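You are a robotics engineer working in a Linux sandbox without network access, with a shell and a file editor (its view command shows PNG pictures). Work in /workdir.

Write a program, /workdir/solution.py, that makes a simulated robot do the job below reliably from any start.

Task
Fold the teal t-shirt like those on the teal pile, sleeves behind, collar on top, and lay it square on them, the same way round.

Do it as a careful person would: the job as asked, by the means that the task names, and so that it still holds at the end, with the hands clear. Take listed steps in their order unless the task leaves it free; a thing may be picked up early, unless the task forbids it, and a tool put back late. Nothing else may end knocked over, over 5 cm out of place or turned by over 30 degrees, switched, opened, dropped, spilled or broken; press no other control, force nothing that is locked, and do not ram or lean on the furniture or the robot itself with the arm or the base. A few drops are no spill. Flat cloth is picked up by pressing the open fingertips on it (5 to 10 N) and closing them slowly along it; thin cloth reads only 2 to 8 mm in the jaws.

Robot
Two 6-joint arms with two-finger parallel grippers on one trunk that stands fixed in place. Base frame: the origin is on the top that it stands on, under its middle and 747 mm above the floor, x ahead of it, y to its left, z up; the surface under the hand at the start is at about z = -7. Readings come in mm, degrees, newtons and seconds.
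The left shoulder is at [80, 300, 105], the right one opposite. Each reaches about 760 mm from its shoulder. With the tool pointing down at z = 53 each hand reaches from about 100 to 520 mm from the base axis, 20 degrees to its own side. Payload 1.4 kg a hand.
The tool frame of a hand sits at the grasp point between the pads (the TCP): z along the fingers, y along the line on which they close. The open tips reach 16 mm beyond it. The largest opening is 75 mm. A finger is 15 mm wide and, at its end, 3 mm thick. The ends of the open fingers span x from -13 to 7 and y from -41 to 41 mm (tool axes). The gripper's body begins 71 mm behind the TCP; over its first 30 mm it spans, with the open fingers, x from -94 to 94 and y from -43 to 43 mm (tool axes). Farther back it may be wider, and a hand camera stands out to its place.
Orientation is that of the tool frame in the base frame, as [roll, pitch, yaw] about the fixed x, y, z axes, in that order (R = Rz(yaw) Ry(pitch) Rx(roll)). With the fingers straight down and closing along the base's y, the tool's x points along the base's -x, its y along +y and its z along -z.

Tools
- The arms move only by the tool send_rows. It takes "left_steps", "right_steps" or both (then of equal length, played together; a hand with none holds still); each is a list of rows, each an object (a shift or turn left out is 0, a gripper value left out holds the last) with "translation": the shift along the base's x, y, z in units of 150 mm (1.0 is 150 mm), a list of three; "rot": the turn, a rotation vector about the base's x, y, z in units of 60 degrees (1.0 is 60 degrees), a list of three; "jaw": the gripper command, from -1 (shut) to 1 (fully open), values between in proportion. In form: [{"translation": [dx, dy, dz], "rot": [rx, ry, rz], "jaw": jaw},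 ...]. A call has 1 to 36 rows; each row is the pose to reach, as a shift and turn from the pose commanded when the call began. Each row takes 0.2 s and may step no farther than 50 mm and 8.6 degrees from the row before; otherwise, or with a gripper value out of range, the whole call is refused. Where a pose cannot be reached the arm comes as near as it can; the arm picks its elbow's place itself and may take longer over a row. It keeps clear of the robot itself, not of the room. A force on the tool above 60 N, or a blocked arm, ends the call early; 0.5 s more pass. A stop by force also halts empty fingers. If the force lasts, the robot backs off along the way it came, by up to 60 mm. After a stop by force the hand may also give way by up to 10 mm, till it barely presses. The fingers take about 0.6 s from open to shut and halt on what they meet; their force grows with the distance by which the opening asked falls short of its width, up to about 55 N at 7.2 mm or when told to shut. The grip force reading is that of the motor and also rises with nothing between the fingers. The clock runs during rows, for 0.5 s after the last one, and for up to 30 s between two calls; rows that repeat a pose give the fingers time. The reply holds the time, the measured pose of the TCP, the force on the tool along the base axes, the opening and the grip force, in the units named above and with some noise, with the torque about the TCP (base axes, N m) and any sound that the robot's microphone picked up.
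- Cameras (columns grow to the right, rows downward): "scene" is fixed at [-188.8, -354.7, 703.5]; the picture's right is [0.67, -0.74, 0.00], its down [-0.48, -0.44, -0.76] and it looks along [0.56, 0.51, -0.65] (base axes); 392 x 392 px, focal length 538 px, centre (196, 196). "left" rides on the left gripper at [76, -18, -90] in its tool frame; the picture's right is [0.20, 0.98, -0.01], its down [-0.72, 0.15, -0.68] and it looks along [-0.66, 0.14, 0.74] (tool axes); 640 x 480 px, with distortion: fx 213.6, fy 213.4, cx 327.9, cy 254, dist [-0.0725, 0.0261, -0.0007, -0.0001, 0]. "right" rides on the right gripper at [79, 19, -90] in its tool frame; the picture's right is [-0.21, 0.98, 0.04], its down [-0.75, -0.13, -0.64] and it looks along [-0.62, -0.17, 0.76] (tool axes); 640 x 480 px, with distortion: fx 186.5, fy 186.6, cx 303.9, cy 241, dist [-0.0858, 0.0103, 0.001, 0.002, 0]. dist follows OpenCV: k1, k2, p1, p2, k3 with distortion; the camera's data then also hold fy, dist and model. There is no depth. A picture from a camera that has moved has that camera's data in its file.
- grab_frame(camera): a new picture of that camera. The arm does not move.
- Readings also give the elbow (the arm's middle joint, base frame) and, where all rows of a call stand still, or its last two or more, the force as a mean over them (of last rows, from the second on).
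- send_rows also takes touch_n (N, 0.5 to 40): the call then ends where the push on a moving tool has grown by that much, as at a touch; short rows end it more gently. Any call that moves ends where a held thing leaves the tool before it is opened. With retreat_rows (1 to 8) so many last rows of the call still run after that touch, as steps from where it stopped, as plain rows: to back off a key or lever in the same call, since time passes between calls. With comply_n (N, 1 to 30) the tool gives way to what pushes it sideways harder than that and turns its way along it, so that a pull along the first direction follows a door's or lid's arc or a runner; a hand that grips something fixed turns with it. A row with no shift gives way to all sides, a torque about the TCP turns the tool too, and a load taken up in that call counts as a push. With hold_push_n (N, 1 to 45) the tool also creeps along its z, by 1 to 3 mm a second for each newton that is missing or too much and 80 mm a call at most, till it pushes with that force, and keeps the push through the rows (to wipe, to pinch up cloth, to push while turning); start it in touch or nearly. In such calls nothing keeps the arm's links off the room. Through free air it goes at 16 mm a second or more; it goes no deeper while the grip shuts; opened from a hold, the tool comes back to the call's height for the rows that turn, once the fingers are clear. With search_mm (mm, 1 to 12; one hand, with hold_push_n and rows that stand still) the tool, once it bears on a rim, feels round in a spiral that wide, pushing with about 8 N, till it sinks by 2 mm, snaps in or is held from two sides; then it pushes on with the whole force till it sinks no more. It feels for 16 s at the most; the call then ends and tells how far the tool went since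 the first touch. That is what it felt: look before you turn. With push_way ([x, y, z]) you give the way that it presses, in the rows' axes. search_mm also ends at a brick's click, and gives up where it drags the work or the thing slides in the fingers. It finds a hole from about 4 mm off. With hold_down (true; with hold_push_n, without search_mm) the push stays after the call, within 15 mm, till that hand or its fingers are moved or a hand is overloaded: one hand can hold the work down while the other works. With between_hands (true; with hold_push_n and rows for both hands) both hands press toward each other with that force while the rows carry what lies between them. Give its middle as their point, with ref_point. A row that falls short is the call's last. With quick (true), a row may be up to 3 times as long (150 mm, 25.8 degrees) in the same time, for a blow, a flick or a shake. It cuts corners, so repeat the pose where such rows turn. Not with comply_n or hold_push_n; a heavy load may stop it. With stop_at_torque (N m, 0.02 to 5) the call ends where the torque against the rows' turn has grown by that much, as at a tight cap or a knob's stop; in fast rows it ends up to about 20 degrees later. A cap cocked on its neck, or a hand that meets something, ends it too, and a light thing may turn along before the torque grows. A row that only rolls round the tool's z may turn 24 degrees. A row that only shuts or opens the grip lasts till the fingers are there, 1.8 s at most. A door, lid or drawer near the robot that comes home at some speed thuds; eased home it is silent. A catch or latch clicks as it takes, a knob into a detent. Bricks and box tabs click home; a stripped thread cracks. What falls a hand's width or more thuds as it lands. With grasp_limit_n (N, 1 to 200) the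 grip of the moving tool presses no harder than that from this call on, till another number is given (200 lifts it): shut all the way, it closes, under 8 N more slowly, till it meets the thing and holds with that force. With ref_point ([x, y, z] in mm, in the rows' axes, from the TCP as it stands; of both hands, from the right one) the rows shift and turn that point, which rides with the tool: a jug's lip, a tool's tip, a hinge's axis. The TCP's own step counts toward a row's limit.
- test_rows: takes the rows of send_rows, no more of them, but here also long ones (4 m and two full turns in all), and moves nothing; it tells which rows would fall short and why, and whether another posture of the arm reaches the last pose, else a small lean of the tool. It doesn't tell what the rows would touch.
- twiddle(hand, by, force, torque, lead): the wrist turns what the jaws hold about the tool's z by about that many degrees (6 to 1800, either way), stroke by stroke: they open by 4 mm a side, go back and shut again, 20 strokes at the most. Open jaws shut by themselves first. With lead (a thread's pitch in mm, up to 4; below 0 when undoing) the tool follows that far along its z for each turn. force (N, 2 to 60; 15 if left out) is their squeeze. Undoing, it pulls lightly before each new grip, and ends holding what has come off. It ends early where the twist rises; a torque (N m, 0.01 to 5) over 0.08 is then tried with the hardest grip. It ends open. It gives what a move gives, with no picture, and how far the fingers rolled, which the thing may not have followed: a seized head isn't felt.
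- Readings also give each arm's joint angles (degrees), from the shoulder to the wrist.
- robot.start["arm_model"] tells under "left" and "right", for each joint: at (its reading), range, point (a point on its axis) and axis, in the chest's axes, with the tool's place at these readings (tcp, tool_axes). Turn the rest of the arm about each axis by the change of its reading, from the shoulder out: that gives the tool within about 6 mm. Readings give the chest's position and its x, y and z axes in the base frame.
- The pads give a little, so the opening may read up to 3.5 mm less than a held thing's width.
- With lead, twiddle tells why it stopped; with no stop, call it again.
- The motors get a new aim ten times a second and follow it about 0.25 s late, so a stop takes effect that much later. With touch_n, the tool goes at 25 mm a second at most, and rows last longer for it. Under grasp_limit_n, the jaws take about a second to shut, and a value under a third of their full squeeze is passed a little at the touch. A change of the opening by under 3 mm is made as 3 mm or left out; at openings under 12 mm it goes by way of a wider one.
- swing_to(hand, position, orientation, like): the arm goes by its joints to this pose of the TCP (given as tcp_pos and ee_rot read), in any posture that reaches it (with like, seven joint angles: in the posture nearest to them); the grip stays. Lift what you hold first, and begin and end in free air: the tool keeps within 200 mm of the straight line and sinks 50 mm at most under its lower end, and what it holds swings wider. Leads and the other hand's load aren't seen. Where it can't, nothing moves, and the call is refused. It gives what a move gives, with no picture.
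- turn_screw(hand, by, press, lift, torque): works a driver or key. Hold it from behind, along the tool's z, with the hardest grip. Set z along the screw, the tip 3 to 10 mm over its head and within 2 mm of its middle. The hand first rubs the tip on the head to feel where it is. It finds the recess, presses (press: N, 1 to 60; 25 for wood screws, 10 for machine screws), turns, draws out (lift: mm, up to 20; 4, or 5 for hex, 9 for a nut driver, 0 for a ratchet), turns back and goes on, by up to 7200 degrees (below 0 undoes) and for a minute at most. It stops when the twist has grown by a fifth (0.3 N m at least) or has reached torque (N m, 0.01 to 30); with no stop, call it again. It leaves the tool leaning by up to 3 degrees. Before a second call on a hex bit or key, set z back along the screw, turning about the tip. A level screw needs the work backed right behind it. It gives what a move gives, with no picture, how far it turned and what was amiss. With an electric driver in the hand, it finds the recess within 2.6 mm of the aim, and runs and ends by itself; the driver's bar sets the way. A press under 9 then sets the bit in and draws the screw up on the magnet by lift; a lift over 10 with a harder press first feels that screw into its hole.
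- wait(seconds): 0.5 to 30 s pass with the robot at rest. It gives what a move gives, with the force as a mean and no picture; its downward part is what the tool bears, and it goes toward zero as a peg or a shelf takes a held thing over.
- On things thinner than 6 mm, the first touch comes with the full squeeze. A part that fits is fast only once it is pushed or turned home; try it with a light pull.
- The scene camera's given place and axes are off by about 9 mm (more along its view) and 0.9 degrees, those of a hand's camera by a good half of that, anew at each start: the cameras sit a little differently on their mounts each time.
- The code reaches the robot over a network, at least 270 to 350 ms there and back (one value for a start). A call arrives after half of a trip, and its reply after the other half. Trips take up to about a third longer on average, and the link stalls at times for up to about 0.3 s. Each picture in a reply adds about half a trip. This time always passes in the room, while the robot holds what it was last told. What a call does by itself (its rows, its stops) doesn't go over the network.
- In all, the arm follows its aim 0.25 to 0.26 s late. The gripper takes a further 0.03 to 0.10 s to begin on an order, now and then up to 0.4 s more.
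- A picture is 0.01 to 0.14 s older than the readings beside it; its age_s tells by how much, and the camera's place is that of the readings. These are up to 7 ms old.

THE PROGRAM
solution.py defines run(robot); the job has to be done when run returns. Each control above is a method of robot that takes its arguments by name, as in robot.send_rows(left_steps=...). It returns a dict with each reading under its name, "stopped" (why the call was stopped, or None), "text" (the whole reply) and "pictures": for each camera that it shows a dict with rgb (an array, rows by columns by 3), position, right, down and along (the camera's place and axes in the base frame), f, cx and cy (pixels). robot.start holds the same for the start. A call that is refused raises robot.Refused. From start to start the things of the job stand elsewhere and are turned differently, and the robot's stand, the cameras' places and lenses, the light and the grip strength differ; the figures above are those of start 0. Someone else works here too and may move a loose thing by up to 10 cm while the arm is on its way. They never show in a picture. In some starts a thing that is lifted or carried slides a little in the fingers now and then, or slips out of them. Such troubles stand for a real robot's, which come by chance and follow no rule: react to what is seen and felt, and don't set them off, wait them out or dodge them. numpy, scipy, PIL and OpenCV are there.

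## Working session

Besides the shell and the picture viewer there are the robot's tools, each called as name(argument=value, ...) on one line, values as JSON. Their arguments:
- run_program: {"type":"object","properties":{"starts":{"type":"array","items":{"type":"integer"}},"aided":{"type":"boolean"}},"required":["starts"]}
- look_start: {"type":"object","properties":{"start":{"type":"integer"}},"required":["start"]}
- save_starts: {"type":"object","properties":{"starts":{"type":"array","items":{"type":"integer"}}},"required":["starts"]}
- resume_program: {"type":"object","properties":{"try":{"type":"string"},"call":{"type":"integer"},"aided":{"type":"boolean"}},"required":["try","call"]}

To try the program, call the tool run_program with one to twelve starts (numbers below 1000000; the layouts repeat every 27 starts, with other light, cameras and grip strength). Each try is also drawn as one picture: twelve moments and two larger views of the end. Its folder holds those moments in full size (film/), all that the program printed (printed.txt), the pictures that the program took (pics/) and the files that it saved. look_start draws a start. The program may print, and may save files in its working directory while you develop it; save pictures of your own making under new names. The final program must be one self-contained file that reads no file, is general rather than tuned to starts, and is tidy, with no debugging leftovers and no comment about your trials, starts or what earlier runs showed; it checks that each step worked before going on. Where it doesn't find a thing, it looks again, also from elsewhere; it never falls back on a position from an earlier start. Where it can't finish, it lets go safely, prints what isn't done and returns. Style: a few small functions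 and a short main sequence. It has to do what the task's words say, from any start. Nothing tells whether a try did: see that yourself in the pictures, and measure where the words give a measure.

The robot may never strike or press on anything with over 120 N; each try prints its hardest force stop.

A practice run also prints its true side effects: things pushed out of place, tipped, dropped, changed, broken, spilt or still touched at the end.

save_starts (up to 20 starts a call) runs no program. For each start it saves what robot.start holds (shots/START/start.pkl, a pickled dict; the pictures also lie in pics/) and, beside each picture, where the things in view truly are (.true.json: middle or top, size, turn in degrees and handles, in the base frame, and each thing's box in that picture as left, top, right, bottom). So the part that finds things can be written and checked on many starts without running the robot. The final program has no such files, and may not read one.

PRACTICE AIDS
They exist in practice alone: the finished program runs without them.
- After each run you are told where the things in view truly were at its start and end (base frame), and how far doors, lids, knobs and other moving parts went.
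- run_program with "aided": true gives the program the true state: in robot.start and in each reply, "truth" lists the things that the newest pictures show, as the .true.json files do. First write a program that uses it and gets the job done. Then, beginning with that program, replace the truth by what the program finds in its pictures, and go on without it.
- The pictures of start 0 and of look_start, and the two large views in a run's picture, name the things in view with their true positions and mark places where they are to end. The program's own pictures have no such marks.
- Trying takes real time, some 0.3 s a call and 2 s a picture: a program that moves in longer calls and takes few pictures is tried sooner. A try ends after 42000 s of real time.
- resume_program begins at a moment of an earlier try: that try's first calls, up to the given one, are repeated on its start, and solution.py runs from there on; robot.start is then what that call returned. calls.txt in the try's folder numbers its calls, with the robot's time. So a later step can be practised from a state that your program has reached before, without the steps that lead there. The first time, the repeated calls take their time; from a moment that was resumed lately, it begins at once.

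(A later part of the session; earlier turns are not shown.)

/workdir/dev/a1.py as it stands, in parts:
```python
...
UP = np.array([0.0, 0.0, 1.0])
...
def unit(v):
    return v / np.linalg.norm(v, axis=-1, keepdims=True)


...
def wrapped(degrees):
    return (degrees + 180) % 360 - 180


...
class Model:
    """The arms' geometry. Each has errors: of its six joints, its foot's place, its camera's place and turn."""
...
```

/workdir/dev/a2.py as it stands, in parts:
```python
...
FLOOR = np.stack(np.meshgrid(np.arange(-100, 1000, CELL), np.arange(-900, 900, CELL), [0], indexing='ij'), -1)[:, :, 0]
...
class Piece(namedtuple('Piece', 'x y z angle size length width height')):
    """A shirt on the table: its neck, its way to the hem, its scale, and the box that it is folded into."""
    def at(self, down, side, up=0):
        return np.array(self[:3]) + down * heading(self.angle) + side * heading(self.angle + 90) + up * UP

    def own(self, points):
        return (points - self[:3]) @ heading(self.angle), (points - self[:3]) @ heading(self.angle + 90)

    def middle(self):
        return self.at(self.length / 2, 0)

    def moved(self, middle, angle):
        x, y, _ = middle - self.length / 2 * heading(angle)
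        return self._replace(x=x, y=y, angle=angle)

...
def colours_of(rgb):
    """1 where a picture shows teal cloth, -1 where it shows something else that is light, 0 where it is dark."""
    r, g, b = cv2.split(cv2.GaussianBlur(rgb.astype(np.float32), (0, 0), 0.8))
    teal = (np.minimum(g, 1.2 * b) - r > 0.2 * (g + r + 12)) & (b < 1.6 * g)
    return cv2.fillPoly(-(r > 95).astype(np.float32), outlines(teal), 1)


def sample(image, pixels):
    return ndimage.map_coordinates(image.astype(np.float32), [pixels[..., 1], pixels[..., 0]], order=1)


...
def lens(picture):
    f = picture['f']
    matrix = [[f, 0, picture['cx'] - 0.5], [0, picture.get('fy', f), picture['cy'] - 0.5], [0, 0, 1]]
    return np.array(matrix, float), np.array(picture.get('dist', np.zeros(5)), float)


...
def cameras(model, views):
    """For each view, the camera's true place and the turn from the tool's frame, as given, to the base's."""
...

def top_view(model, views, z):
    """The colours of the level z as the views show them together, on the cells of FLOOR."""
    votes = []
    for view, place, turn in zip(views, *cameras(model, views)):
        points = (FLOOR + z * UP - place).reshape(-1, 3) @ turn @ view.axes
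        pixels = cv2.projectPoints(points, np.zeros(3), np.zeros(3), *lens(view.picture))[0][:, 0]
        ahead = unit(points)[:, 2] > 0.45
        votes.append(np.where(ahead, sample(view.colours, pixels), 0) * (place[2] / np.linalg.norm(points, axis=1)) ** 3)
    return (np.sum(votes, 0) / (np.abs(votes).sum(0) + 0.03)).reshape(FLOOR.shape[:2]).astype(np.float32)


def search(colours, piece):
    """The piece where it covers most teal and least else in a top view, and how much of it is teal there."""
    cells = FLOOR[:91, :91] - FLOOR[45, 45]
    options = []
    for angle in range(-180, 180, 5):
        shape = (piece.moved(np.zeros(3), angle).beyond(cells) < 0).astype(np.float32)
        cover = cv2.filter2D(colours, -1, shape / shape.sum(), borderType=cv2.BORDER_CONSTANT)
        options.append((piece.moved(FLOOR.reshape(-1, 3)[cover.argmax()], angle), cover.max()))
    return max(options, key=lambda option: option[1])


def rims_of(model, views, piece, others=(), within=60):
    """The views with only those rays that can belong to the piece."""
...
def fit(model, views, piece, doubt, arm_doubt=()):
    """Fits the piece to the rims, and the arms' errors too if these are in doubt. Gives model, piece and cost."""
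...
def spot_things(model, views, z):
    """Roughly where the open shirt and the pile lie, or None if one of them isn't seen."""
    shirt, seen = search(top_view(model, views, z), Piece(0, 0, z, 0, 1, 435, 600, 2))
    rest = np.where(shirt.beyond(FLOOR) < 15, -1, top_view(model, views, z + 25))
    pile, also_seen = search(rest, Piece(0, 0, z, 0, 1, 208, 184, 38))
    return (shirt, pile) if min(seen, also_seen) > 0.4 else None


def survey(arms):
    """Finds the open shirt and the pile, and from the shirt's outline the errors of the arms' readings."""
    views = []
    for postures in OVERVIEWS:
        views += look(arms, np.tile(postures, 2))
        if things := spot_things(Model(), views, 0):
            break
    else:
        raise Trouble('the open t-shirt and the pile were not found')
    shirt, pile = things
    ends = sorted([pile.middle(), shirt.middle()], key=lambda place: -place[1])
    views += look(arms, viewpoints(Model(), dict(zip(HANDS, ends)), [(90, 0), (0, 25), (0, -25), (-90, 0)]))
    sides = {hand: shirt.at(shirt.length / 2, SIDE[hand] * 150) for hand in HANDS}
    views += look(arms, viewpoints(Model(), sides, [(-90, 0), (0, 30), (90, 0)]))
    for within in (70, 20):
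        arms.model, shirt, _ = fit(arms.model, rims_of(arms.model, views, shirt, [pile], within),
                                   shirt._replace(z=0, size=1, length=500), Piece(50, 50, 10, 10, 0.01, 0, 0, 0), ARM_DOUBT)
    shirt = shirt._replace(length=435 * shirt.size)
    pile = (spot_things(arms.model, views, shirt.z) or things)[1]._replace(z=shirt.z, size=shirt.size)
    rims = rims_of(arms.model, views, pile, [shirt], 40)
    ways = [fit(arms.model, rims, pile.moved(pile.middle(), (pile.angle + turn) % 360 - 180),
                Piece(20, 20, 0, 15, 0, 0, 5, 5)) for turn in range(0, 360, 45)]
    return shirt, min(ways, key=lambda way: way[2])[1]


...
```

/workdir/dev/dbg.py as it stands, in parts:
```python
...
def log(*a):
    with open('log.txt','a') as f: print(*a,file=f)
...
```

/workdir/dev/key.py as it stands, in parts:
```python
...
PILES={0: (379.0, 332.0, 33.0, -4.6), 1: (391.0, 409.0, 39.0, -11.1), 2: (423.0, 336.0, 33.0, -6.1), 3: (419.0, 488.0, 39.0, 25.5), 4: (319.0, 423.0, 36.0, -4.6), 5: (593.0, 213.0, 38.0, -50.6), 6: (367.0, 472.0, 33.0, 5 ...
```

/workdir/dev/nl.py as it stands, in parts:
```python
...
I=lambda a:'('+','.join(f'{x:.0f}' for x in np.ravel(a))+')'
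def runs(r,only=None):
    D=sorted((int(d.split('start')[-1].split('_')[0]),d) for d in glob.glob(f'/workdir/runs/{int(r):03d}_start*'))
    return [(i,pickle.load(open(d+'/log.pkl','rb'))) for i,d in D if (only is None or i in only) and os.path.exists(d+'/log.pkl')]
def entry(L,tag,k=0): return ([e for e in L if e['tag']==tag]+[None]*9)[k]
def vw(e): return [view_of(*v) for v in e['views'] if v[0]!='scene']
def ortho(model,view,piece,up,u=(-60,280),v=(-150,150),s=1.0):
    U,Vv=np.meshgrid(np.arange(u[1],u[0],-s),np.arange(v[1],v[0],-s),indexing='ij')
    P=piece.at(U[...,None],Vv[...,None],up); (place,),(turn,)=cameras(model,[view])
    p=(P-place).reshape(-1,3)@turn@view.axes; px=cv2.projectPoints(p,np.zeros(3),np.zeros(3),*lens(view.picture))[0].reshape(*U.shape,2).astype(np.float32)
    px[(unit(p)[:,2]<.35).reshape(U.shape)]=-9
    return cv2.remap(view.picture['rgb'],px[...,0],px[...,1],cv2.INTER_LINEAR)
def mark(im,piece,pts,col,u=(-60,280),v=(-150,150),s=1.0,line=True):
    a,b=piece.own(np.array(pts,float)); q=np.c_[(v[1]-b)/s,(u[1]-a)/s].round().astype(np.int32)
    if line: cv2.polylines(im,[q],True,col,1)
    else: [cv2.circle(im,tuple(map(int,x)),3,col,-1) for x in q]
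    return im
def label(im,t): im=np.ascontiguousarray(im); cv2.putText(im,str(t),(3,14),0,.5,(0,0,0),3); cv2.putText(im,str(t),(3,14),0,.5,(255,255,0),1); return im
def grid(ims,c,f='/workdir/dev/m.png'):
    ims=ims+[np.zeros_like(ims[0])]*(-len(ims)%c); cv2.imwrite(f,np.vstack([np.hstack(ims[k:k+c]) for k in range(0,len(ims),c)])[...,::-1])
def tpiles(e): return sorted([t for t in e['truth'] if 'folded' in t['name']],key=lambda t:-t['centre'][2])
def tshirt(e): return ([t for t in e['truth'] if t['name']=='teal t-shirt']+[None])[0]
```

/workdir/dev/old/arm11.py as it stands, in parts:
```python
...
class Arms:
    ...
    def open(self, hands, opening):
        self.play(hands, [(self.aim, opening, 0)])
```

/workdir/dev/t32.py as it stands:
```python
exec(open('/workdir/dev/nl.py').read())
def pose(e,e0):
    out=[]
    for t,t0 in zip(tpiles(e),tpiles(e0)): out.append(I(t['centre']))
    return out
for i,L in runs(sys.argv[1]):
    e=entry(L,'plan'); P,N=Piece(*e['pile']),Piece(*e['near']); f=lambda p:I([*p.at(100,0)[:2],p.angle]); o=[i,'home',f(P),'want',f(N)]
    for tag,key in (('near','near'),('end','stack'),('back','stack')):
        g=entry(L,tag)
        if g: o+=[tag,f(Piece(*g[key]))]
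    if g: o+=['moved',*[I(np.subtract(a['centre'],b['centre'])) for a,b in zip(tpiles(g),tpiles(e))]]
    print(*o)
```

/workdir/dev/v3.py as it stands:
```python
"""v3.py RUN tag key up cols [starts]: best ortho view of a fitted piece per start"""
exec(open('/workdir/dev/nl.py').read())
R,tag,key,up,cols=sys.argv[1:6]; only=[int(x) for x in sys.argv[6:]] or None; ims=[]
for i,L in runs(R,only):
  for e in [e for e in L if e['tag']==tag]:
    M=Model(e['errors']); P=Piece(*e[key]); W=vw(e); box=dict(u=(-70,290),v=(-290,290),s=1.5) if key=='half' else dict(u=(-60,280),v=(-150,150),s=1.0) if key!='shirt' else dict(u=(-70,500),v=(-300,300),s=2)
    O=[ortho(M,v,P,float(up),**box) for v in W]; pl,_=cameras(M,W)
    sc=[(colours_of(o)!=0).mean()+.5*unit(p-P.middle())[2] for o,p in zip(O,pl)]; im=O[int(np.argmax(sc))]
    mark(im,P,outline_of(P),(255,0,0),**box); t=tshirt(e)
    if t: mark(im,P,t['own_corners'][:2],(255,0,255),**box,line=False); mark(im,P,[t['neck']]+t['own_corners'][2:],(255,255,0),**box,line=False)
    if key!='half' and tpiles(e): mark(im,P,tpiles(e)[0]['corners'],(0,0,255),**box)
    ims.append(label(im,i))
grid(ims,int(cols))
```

View /workdir/dev/m1.png

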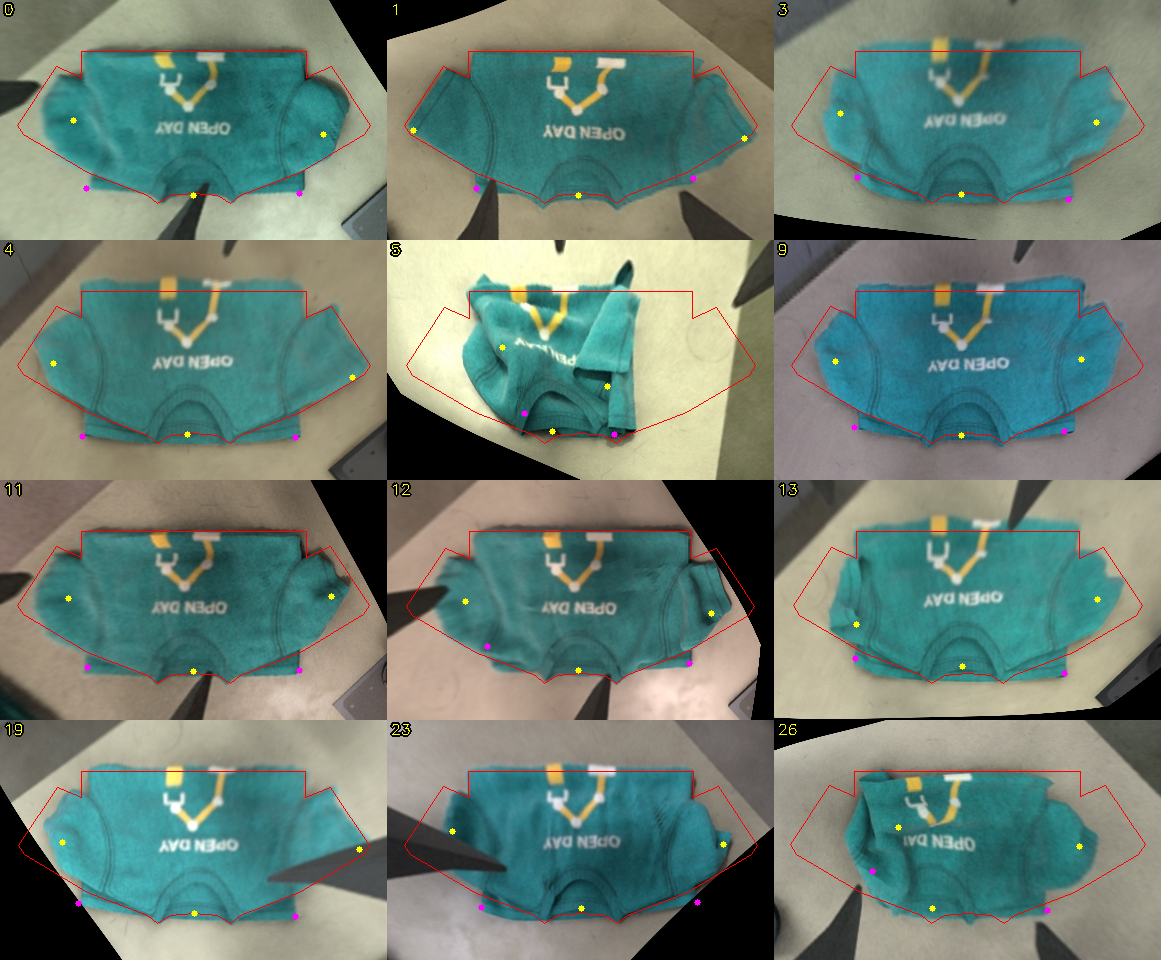

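View /workdir/dev/m2.png

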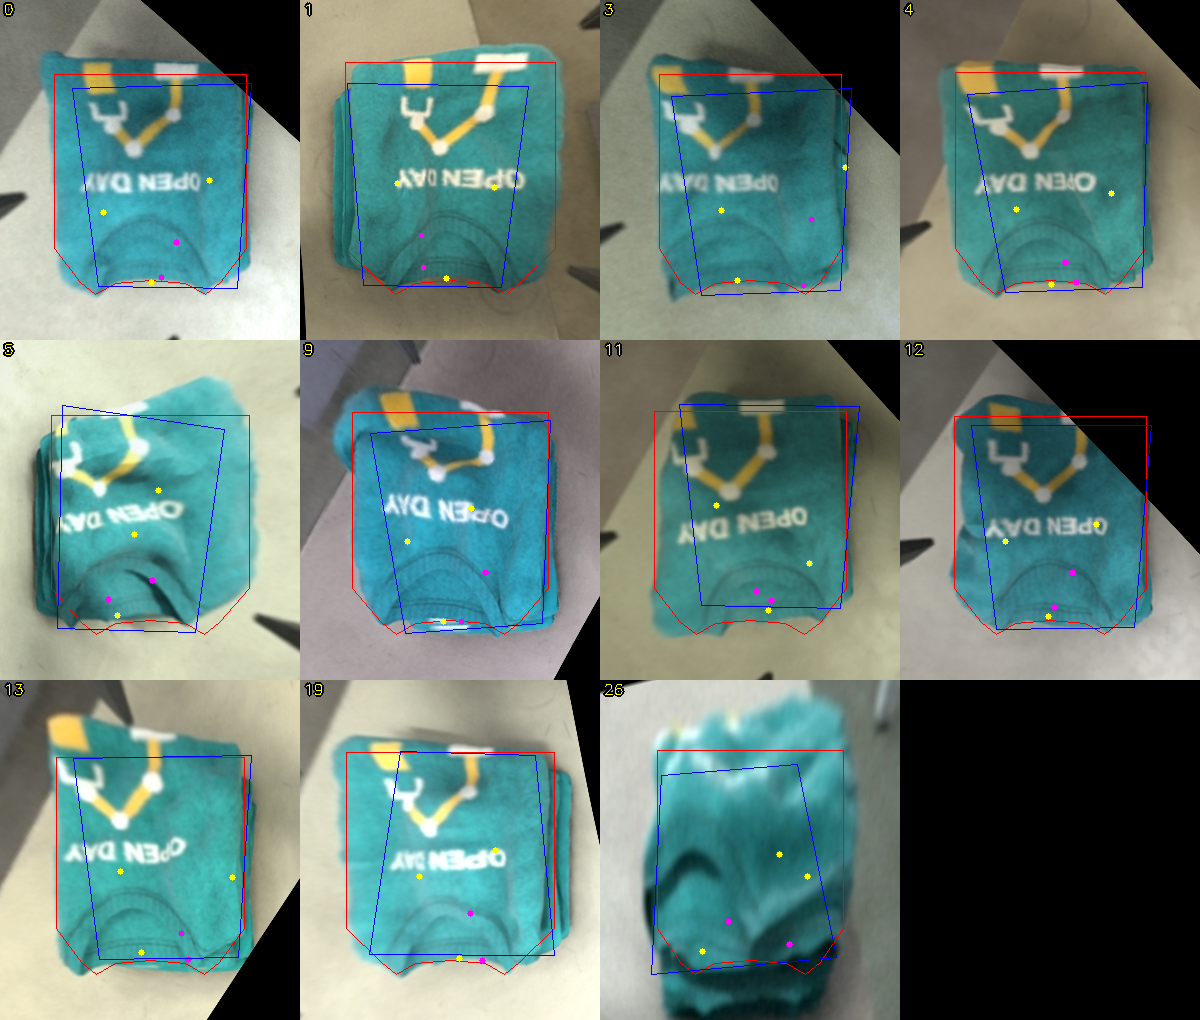

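```bash
cd /workdir/dev; cat > v4.py <<'E'
"""v4.py RUN cols cams tags starts: raw pictures, cropped round the teal shirt"""
exec(open('/workdir/dev/nl.py').read())
R,cols,cams,tags=sys.argv[1:5]; ims=[]; S=int(os.environ.get('S',300))
def aimed(p,c,half):
    A=np.array([p['right'],p['down'],p['along']]); w=np.array(c)-p['position']; d=np.linalg.norm(w); w/=d; r=unit(np.cross(w,UP)); dn=np.cross(w,r)
    g=np.linspace(-half,half,S); P=(d*w+g[None,:,None]*r+g[:,None,None]*dn).reshape(-1,3)@A.T
    px=cv2.projectPoints(P,np.zeros(3),np.zeros(3),*lens(p))[0].reshape(S,S,2).astype(np.float32); px[(unit(P)[:,2]<.35).reshape(S,S)]=-9
    return cv2.remap(p['rgb'],px[...,0],px[...,1],cv2.INTER_CUBIC)
for i,L in runs(R,[int(x) for x in sys.argv[5:]] or None):
    for e in L:
        if e['tag'] in tags.split(',') and tshirt(e):
            for c,Q,p in e['views']:
                if c in cams.split(','): ims.append(label(aimed(p,tshirt(e)['centre'],float(os.environ.get('H',200))),f"{i} {e['tag']} {c[0]}"))
grid(ims,int(cols))
E
export OMP_NUM_THREADS=1; S=260 python3 v4.py 19 5 scene hang,over,laid 0 1 13 19; cp m.png m1.png; H=300 S=330 python3 v4.py 19 3 scene,left,right up 1 5 26; grep -h -E '^(plan|up)' ../runs/019_start{1,5,26}/log.txt | cut -c1-200
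```

```text
plan 120 shirt (100,-38,-0,4,1,439,600,2) pile (488,390,-0,169,1,208,181,29) near (413,108,-0,78,1,208,181,29) half (280,-192,-0,42,1,214,600,14) side (1)
up 447 82.8 | l (137,-120,240) err (6,-2,1) Fz -6.8 gap 3.8 | r (337,-342,240) err (-1,3,-2) Fz -4.3 gap 3.0
plan 136 shirt (148,135,-3,-38,1,435,600,2) pile (669,131,-3,127,1,208,178,29) near (443,108,-3,78,1,208,178,29) half (219,-128,-3,55,1,214,600,14) side (1)
up 628 83.3 | l (64,-91,237) err (29,-13,-3) Fz 2.9 gap 3.8 | r (306,-261,237) err (-8,6,-1) Fz -5.5 gap 4.0
plan 146 shirt (82,-22,-4,1,1,441,600,2) pile (372,347,-4,64,1,208,182,31) near (443,108,-4,78,1,208,182,31) half (240,-192,-4,42,1,214,600,14) side (1)
up 571 83.1 | l (97,-119,235) err (3,-1,-1) Fz -1.8 gap 4.0 | r (298,-342,235) err (-7,1,-5) Fz -4.5 gap 4.2
```

View /workdir/dev/m1.png

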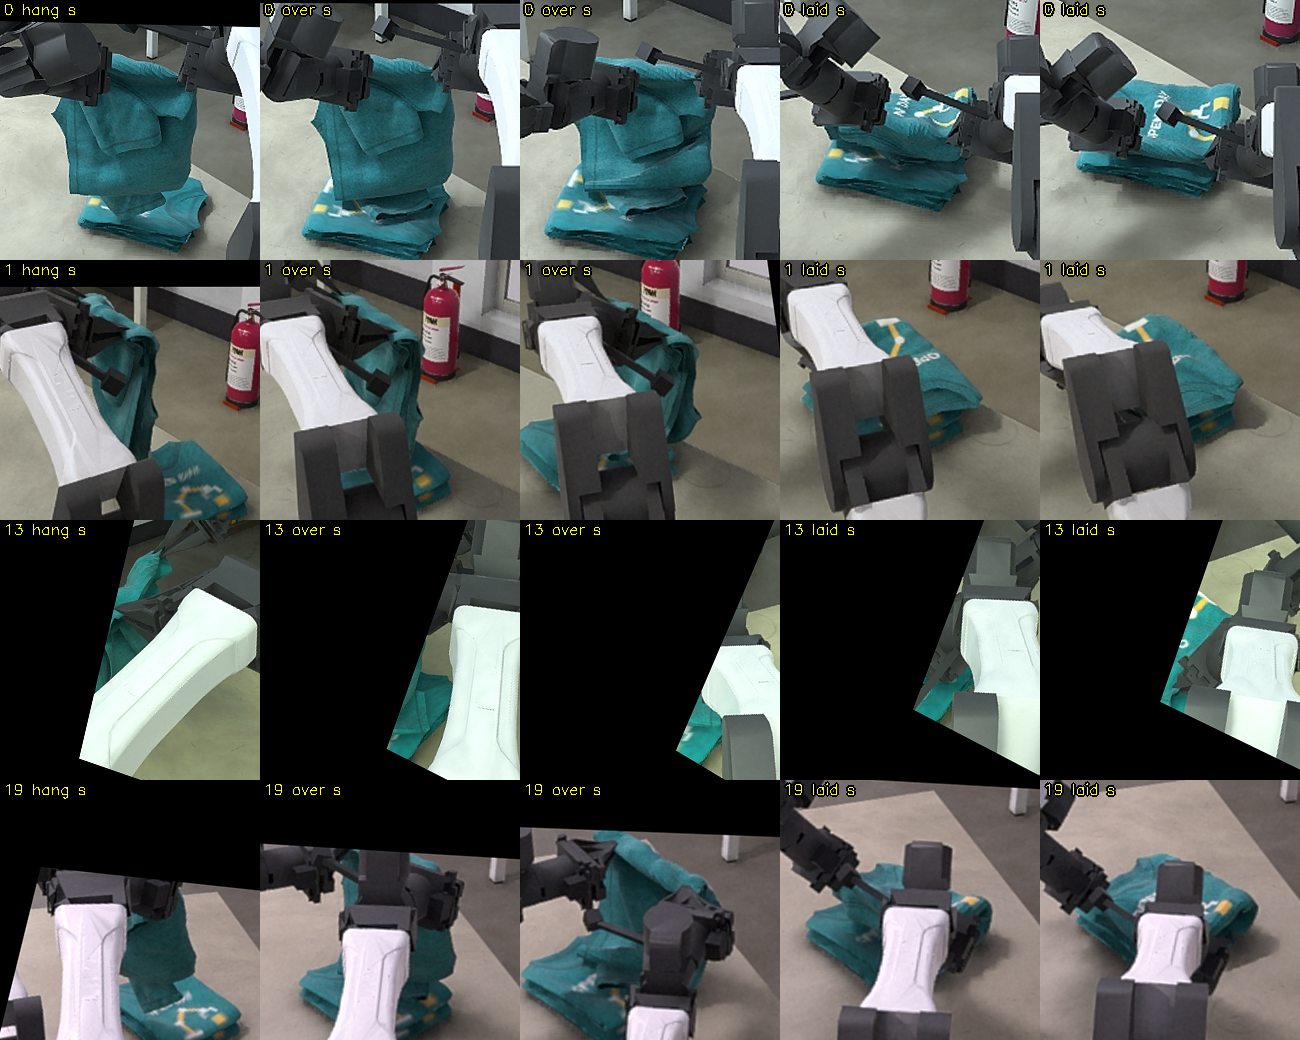

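View /workdir/dev/m.png

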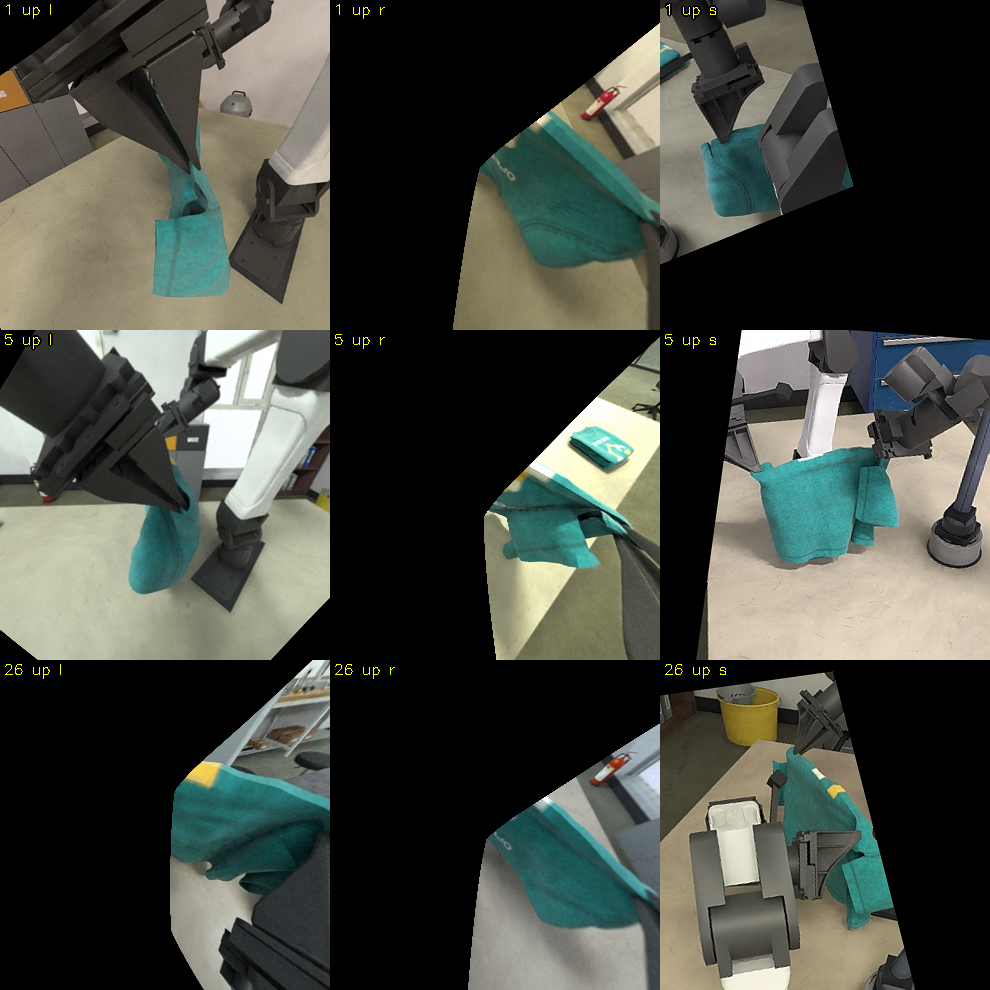

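```bash
cd /workdir/dev
export OMP_NUM_THREADS=1; python3 v3.py 19 back stack 48 4; cat > t36.py <<'E'
exec(open('/workdir/dev/nl.py').read())
for i,L in runs(sys.argv[1]):
    o=[i]; z=entry(L,'plan')['shirt'][2]
    for e in L:
        if e['tag'] in sys.argv[2:] and tshirt(e):
            t=tshirt(e); P=Piece(*e['stack']); o+=[e['tag'],'top',round(t['top_z']-z),'mean',round(t['centre'][2]-z),*[I([*P.own(np.array(c)),c[2]-z]) for c in sorted(t['corners'],key=lambda c:(P.own(np.array(c))[0]>100,P.own(np.array(c))[1]))]]
    print(*o)
E
python3 t36.py 19 end back; python3 t32.py 19
```

```text
0 end top 83 mean 48 (-4,-80,47) (-2,78,55) (210,-82,52) (208,81,69) back top 86 mean 45 (-5,-79,42) (-1,78,53) (203,-86,48) (202,80,66)
1 end top 80 mean 46 (7,-83,53) (12,91,41) (223,-69,65) (213,94,44) back top 74 mean 42 (17,-86,50) (16,94,36) (225,-67,58) (214,97,44)
3 end top 83 mean 48 (-0,-81,41) (-16,65,58) (203,-80,49) (220,67,66) back top 86 mean 46 (7,-73,40) (-4,74,47) (212,-72,49) (223,71,64)
4 end top 92 mean 48 (-5,-86,46) (-1,87,41) (209,-86,48) (205,80,66) back top 88 mean 45 (2,-79,42) (10,92,45) (214,-87,52) (214,79,70)
5 end top 78 mean 51 (45,-71,62) (-13,85,43) (224,-71,37) (191,103,53) back top 76 mean 44 (-2,-64,50) (-11,47,56) (224,-88,20) (185,65,55)
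9 end top 90 mean 50 (-7,-72,46) (-8,63,57) (204,-88,40) (196,70,58) back top 84 mean 46 (8,-89,39) (-4,60,58) (206,-91,45) (200,65,57)
11 end top 75 mean 49 (27,-96,47) (7,79,52) (231,-85,50) (225,41,62) back top 81 mean 45 (-9,-51,42) (13,98,58) (208,-91,57) (211,31,67)
12 end top 78 mean 46 (8,-77,47) (-8,56,42) (215,-83,46) (194,91,53) back top 78 mean 42 (-5,-73,45) (-25,55,40) (200,-74,54) (178,95,54)
13 end top 77 mean 45 (4,-84,33) (5,78,55) (212,-89,55) (219,64,52) back top 83 mean 43 (-5,-70,27) (-8,90,48) (198,-75,52) (203,74,64)
19 end top 76 mean 45 (3,-89,46) (7,81,52) (215,-82,37) (212,93,49) back top 80 mean 43 (2,-89,43) (5,80,51) (212,-85,42) (212,90,43)
23
26 end top 80 mean 51 (2,-82,51) (8,97,39) (186,-102,26) (200,85,45) back top 67 mean 45 (11,-85,40) (10,101,41) (187,-101,30) (208,89,36)
0 home (375,329,-186) want (433,213,-54) near (421,225,-61) end (428,230,-60) back (354,322,-175) moved (-34,0,-4) (-33,3,-1)
1 home (390,410,169) want (434,206,78) near (443,202,80) end (454,195,80) back (411,424,164) moved (10,-1,-6) (11,0,-3)
3 home (424,491,-155) want (433,213,-54) near (429,223,-56) end (431,221,-56) back (412,481,-149) moved (-25,-8,-6) (-25,-6,-2)
4 home (316,421,-186) want (433,213,-54) near (420,225,-58) end (427,228,-60) back (301,407,-169) moved (-36,-14,-4) (-35,-10,-1)
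5 home (609,210,127) want (464,206,78) near (463,214,92) end (469,219,91) back (575,197,109) moved (-41,-13,-6) (-44,-14,-2)
9 home (360,427,-131) want (463,213,-54) near (462,222,-56) end (468,227,-58) back (359,422,-130) moved (-18,-9,-5) (-19,-7,-2)
11 home (418,252,-173) want (433,213,-54) near (427,210,-61) end (430,223,-61) back (418,248,-134) moved (-20,-8,-5) (-19,-2,-1)
12 home (394,337,-168) want (433,213,-54) near (429,215,-56) end (440,214,-57) back (371,327,-156) moved (-24,-3,-5) (-24,0,-2)
13 home (395,351,-183) want (398,213,-54) near (384,225,-60) end (392,226,-61) back (368,353,-161) moved (-35,4,-5) (-33,8,-2)
19 home (376,412,-71) want (376,412,-71) near (377,411,-70) end (389,417,-70) back (387,419,-70) moved (-2,1,-4) (-2,1,-2)
23 home (453,403,-11) want (464,206,78) near (457,191,76)
26 home (417,437,64) want (464,206,78) near (469,217,79) end (470,221,79) back (420,425,62) moved (-7,-19,-5) (-7,-16,-1)
```

View /workdir/dev/m.png

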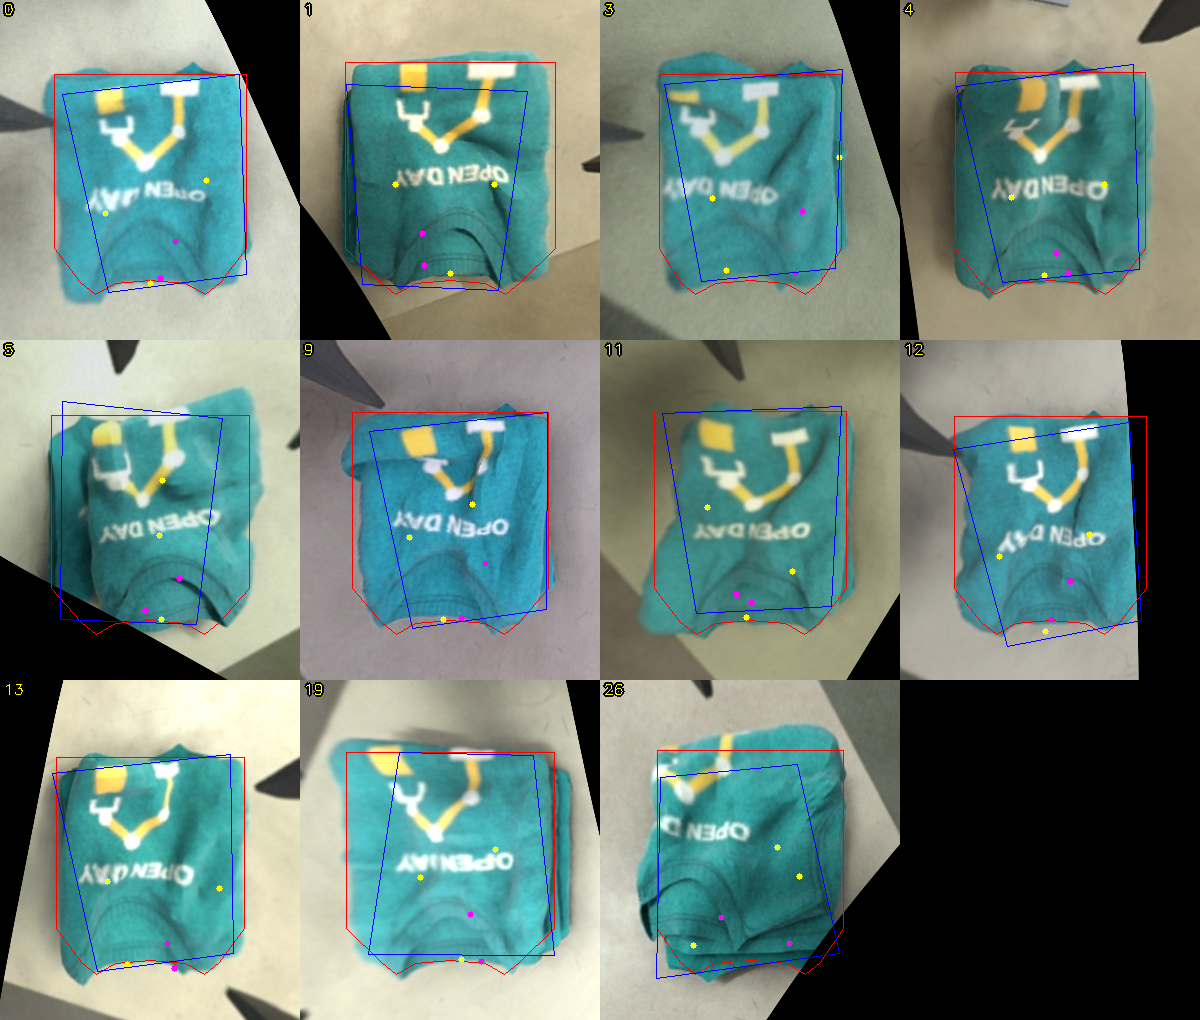

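```bash
cd /workdir/dev; cat >> nl.py <<'E'
def heights(M,W,P,box=dict(u=(-60,280),v=(-150,150),s=2.0),Z=np.arange(0,100,2.5)):
    C=[];O=[]; G=lambda a,s:cv2.GaussianBlur(a,(0,0),s)
    for z in Z:
        ims=np.array([ortho(M,v,P,z,**box) for v in W]).astype(np.float32); g=np.log(ims[...,1]+ims[...,2]+20); ok=(ims[...,1]>1.25*ims[...,0]+5)|(ims[...,0]>95)
        ok=np.array([G(o.astype(np.float32),2)>.9 for o in ok]); d=np.array([G(x,.6)-G(x,3) for x in g]); d=np.array([x/np.sqrt(G(x*x,3)+1e-5) for x in d])*ok
        n=ok.sum(0); C.append(G(((d.sum(0)**2-(d*d).sum(0))/np.maximum(n*(n-1),2)).astype(np.float32),3.5)); O.append((ims*ok[...,None]).sum(0)/np.maximum(n,1)[...,None])
    C=np.array(C); S=np.zeros_like(C); k=np.arange(len(Z)); pen=np.minimum(.25*abs(k[:,None]-k),3).astype(np.float32)
    for ax in (1,2):
        for sg in (1,-1):
            A=np.moveaxis(C,ax,0)[::sg]; T=np.moveaxis(S,ax,0)[::sg]; acc=np.zeros_like(A[0])
            for j in range(len(A)): acc=A[j]+(acc[None]-pen[:,:,None]).max(1); acc-=acc.max(0); T[j]+=acc
    K=S.argmax(0); return Z[K],np.take_along_axis(np.array(O),K[None,...,None],0)[0].astype(np.uint8)
def hcol(h): return cv2.applyColorMap(np.clip((h-30)/60*255,0,255).astype(np.uint8),cv2.COLORMAP_JET)[...,::-1]
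E
cat > v5.py <<'E'
"""v5.py RUN tags cols starts: true ortho + height map (blue 30, green 60, red 90)"""
exec(open('/workdir/dev/nl.py').read())
ims=[]
for i,L in runs(sys.argv[1],[int(x) for x in sys.argv[4:]] or None):
    for e in L:
        if e['tag'] in sys.argv[2].split(','):
            P=Piece(*e.get('stack',e.get('near')))
            if e['tag']!='back': P=Piece(*entry(L,'near')['near'])
            h,im=heights(Model(e['errors']),vw(e),P); t=colours_of(im)>0; c=hcol(h)*t[...,None]; x=h[45:135,38:112]
            both=cv2.resize(np.hstack([mark(np.ascontiguousarray(a),P,[P.at(-5,-92),P.at(208,-92),P.at(208,92),P.at(-5,92)],(255,255,255),s=2) for a in (im,c.astype(np.uint8))]),None,fx=1.4,fy=1.4)
            ims.append(label(both,f"{i} {e['tag']}  {np.median(x):.0f}+-{x.std():.1f} top {tshirt(e)['top_z']-P.z if tshirt(e) else 0:.0f}"))
grid(ims,int(sys.argv[3]))
E
export OMP_NUM_THREADS=1; time python3 v5.py 19 near,end 2 0 1 4 13
```

```text
real	0m15.283s
user	0m14.822s
sys	0m0.412s
```

View /workdir/dev/m.png

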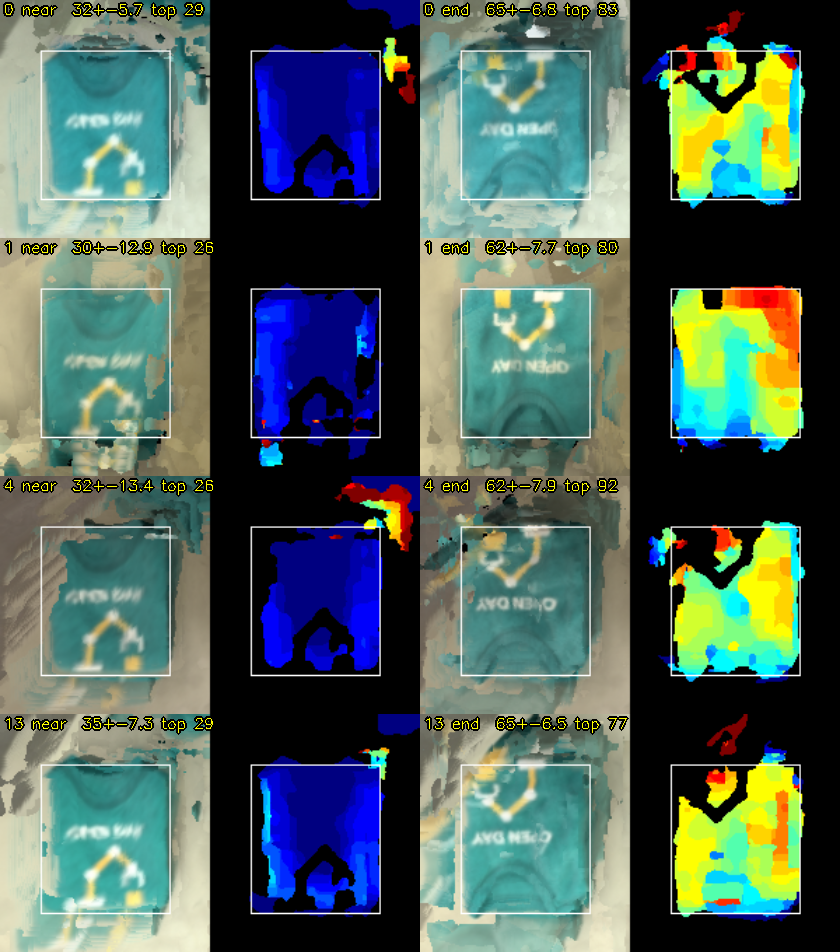

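```bash
cd /workdir/dev; python3 - <<'E'
s=open('a2.py').read()
a=s.index("def top_view"); b=s.index("def search")
s=s[:a]+'''def seen_at(model, views, images, points):
    """What the views' images show at these points, the steepest view counting most; 0 is no vote."""
    values, weights = [], []
    for view, image, place, turn in zip(views, images, *cameras(model, views)):
        rays = unit(points - place).reshape(-1, 3)
        ahead = rays @ turn @ view.axes
        values.append(sample(image, cv2.projectPoints(ahead, np.zeros(3), np.zeros(3), *lens(view.picture))[0][:, 0]))
        weights.append((ahead[:, 2] > 0.45) * (values[-1] != 0) * abs(rays[:, 2]) ** 3)
    return (np.sum(np.multiply(values, weights), 0) / (np.sum(weights, 0) + 0.03)).reshape(points.shape[:2]).astype(np.float32)


def top_view(model, views, z):
    return seen_at(model, views, [view.colours for view in views], FLOOR + z * UP)


def chest(model, views, piece):
    """The pattern on a piece's chest, as a unit vector."""
    points = piece.at(*np.mgrid[30:195:4, -72:73:4][..., None], 0.85 * piece.height)
    pale = [(view.colours != 0) * (view.picture['rgb'][..., 0] + 1.0) / (view.picture['rgb'][..., 1] + 1.0) for view in views]
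    pattern = cv2.GaussianBlur(seen_at(model, views, pale, points), (0, 0), 1.5).ravel()
    return unit(pattern - pattern.mean() + 1e-9)


'''+s[b:]
s=s.replace("""    ways = [fit(arms.model, rims, pile.moved(pile.middle(), (pile.angle + turn) % 360 - 180),
                Piece(20, 20, 0, 15, 0, 0, 5, 5)) for turn in range(0, 360, 45)]
    return shirt, min(ways, key=lambda way: way[2])[1]""","""    ways = [fit(arms.model, rims, pile.moved(pile.middle(), wrapped(pile.angle + turn)), Piece(20, 20, 0, 15, 0, 0, 0, 0))[1]
            for turn in range(0, 360, 45)]
    pattern = chest(arms.model, views, shirt)
    return shirt, max(ways, key=lambda way: chest(arms.model, views, way) @ pattern)""")
s=s.replace("208, 184, 38))","208, 182, 36))")
open('a2.py','w').write(s)
E
cat > t37.py <<'E'
exec(open('/workdir/dev/nl.py').read())
from scipy.optimize import minimize
for i,L in runs(sys.argv[1]):
    e=entry(L,'plan'); M=Model(e['errors']); W=vw(e); S,P=Piece(*e['shirt']),Piece(*e['pile']); P=P._replace(length=208,width=182,height=36).moved(P.middle(),P.angle); rims=rims_of(M,W,P,[S],40); pat=chest(M,W,S)
    ways=[fit(M,rims,P.moved(P.middle(),wrapped(P.angle+t)),Piece(20,20,0,15,0,0,0,0))[1] for t in range(0,360,90)]; sc=np.array([chest(M,W,w)@pat for w in ways]); P=ways[sc.argmax()]
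    o=[i,I(100*np.sort(sc)[::-1]),'c',I(P.own(np.array(tpiles(e)[0]['centre']))),'da',round(P.angle-PILES[i][3],1)]
    for tag,key in (('half','half'),('end','stack')):
        g=entry(L,tag)
        if g: H=Piece(*g[key]); o+=[tag,I([100*chest(M,vw(g),H._replace(height=H.height+d))@pat for d in (-7,0,10,20)]),I(H.own(np.array(tshirt(g)['neck'])))]
    print(*o)
E
export OMP_NUM_THREADS=1; time (python3 t37.py 18 > /tmp/a & python3 t37.py 19 > /tmp/b; wait); cut -c1-48 /tmp/a; cat /tmp/b
```

```text
0 (93,15,3,-4) c (105,6) da -0.7 half (23,22,23,
1 (91,14,5,2) c (109,1) da 0.6 half (21,20,22,26
3 (90,15,6,-5) c (100,2) da -1.3 half (18,17,18,
4 (89,16,5,-7) c (103,3) da -0.1 half (30,27,22,
5 (97,11,6,-1) c (95,-8) da 0.4 half (23,22,23,2
9 (89,10,7,0) c (107,4) da 0.4 half (16,14,15,21
11 (90,6,4,2) c (107,-3) da -0.8 half (19,16,15,
12 (62,11,7,1) c (119,-4) da 2.3 half (29,30,33,
16 (71,4,3,-11) c (88,3) da -1.4 half (74,79,79,
19 (70,7,4,-4) c (92,4) da 0.8 half (23,22,27,35
23 (76,12,4,-7) c (114,2) da 1.9 half (23,23,23,
26 (92,15,2,-0) c (97,3) da 1.1 half (20,19,21,2
0 (94,15,4,-2) c (105,5) da -0.9 half (98,94,83,70) (-3,0) end (71,81,92,95) (-2,-1)
1 (94,14,5,-0) c (107,0) da 0.3 half (91,90,84,76) (-3,3) end (76,84,93,96) (2,4)
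3 (92,9,-4,-8) c (98,0) da -0.0 half (79,87,92,87) (-1,9) end (21,26,27,30) (0,13)
4 (86,15,5,-10) c (104,2) da -0.1 half (89,94,95,85) (-2,9) end (51,57,66,74) (-4,-1)
5 (97,17,11,1) c (94,-6) da 1.0 half (18,20,17,3) (3,42) end (24,25,26,27) (5,33)
9 (80,10,5,-7) c (111,4) da 0.7 half (96,93,83,70) (-2,9) end (69,69,69,67) (-1,7)
11 (65,4,-1,-2) c (90,-5) da -1.2 half (88,93,92,83) (4,-0) end (33,40,54,69) (10,-18)
12 (70,10,6,-0) c (116,-4) da 2.5 half (91,89,81,68) (5,4) end (82,88,89,83) (4,2)
13 (97,14,6,-5) c (107,-2) da -0.2 half (69,78,88,89) (10,7) end (35,38,43,53) (8,9)
19 (66,4,-2,-2) c (92,4) da 0.7 half (95,92,82,68) (1,-0) end (66,78,91,94) (2,-9)
23 (79,12,3,-6) c (110,-2) da 1.2 half (82,89,96,94) (7,-1)
26 (93,15,1,-8) c (96,3) da 0.1 half (28,29,30,29) (8,53) end (25,24,21,22) (9,48)
real	0m10.971s
user	0m19.030s
sys	0m2.284s
```

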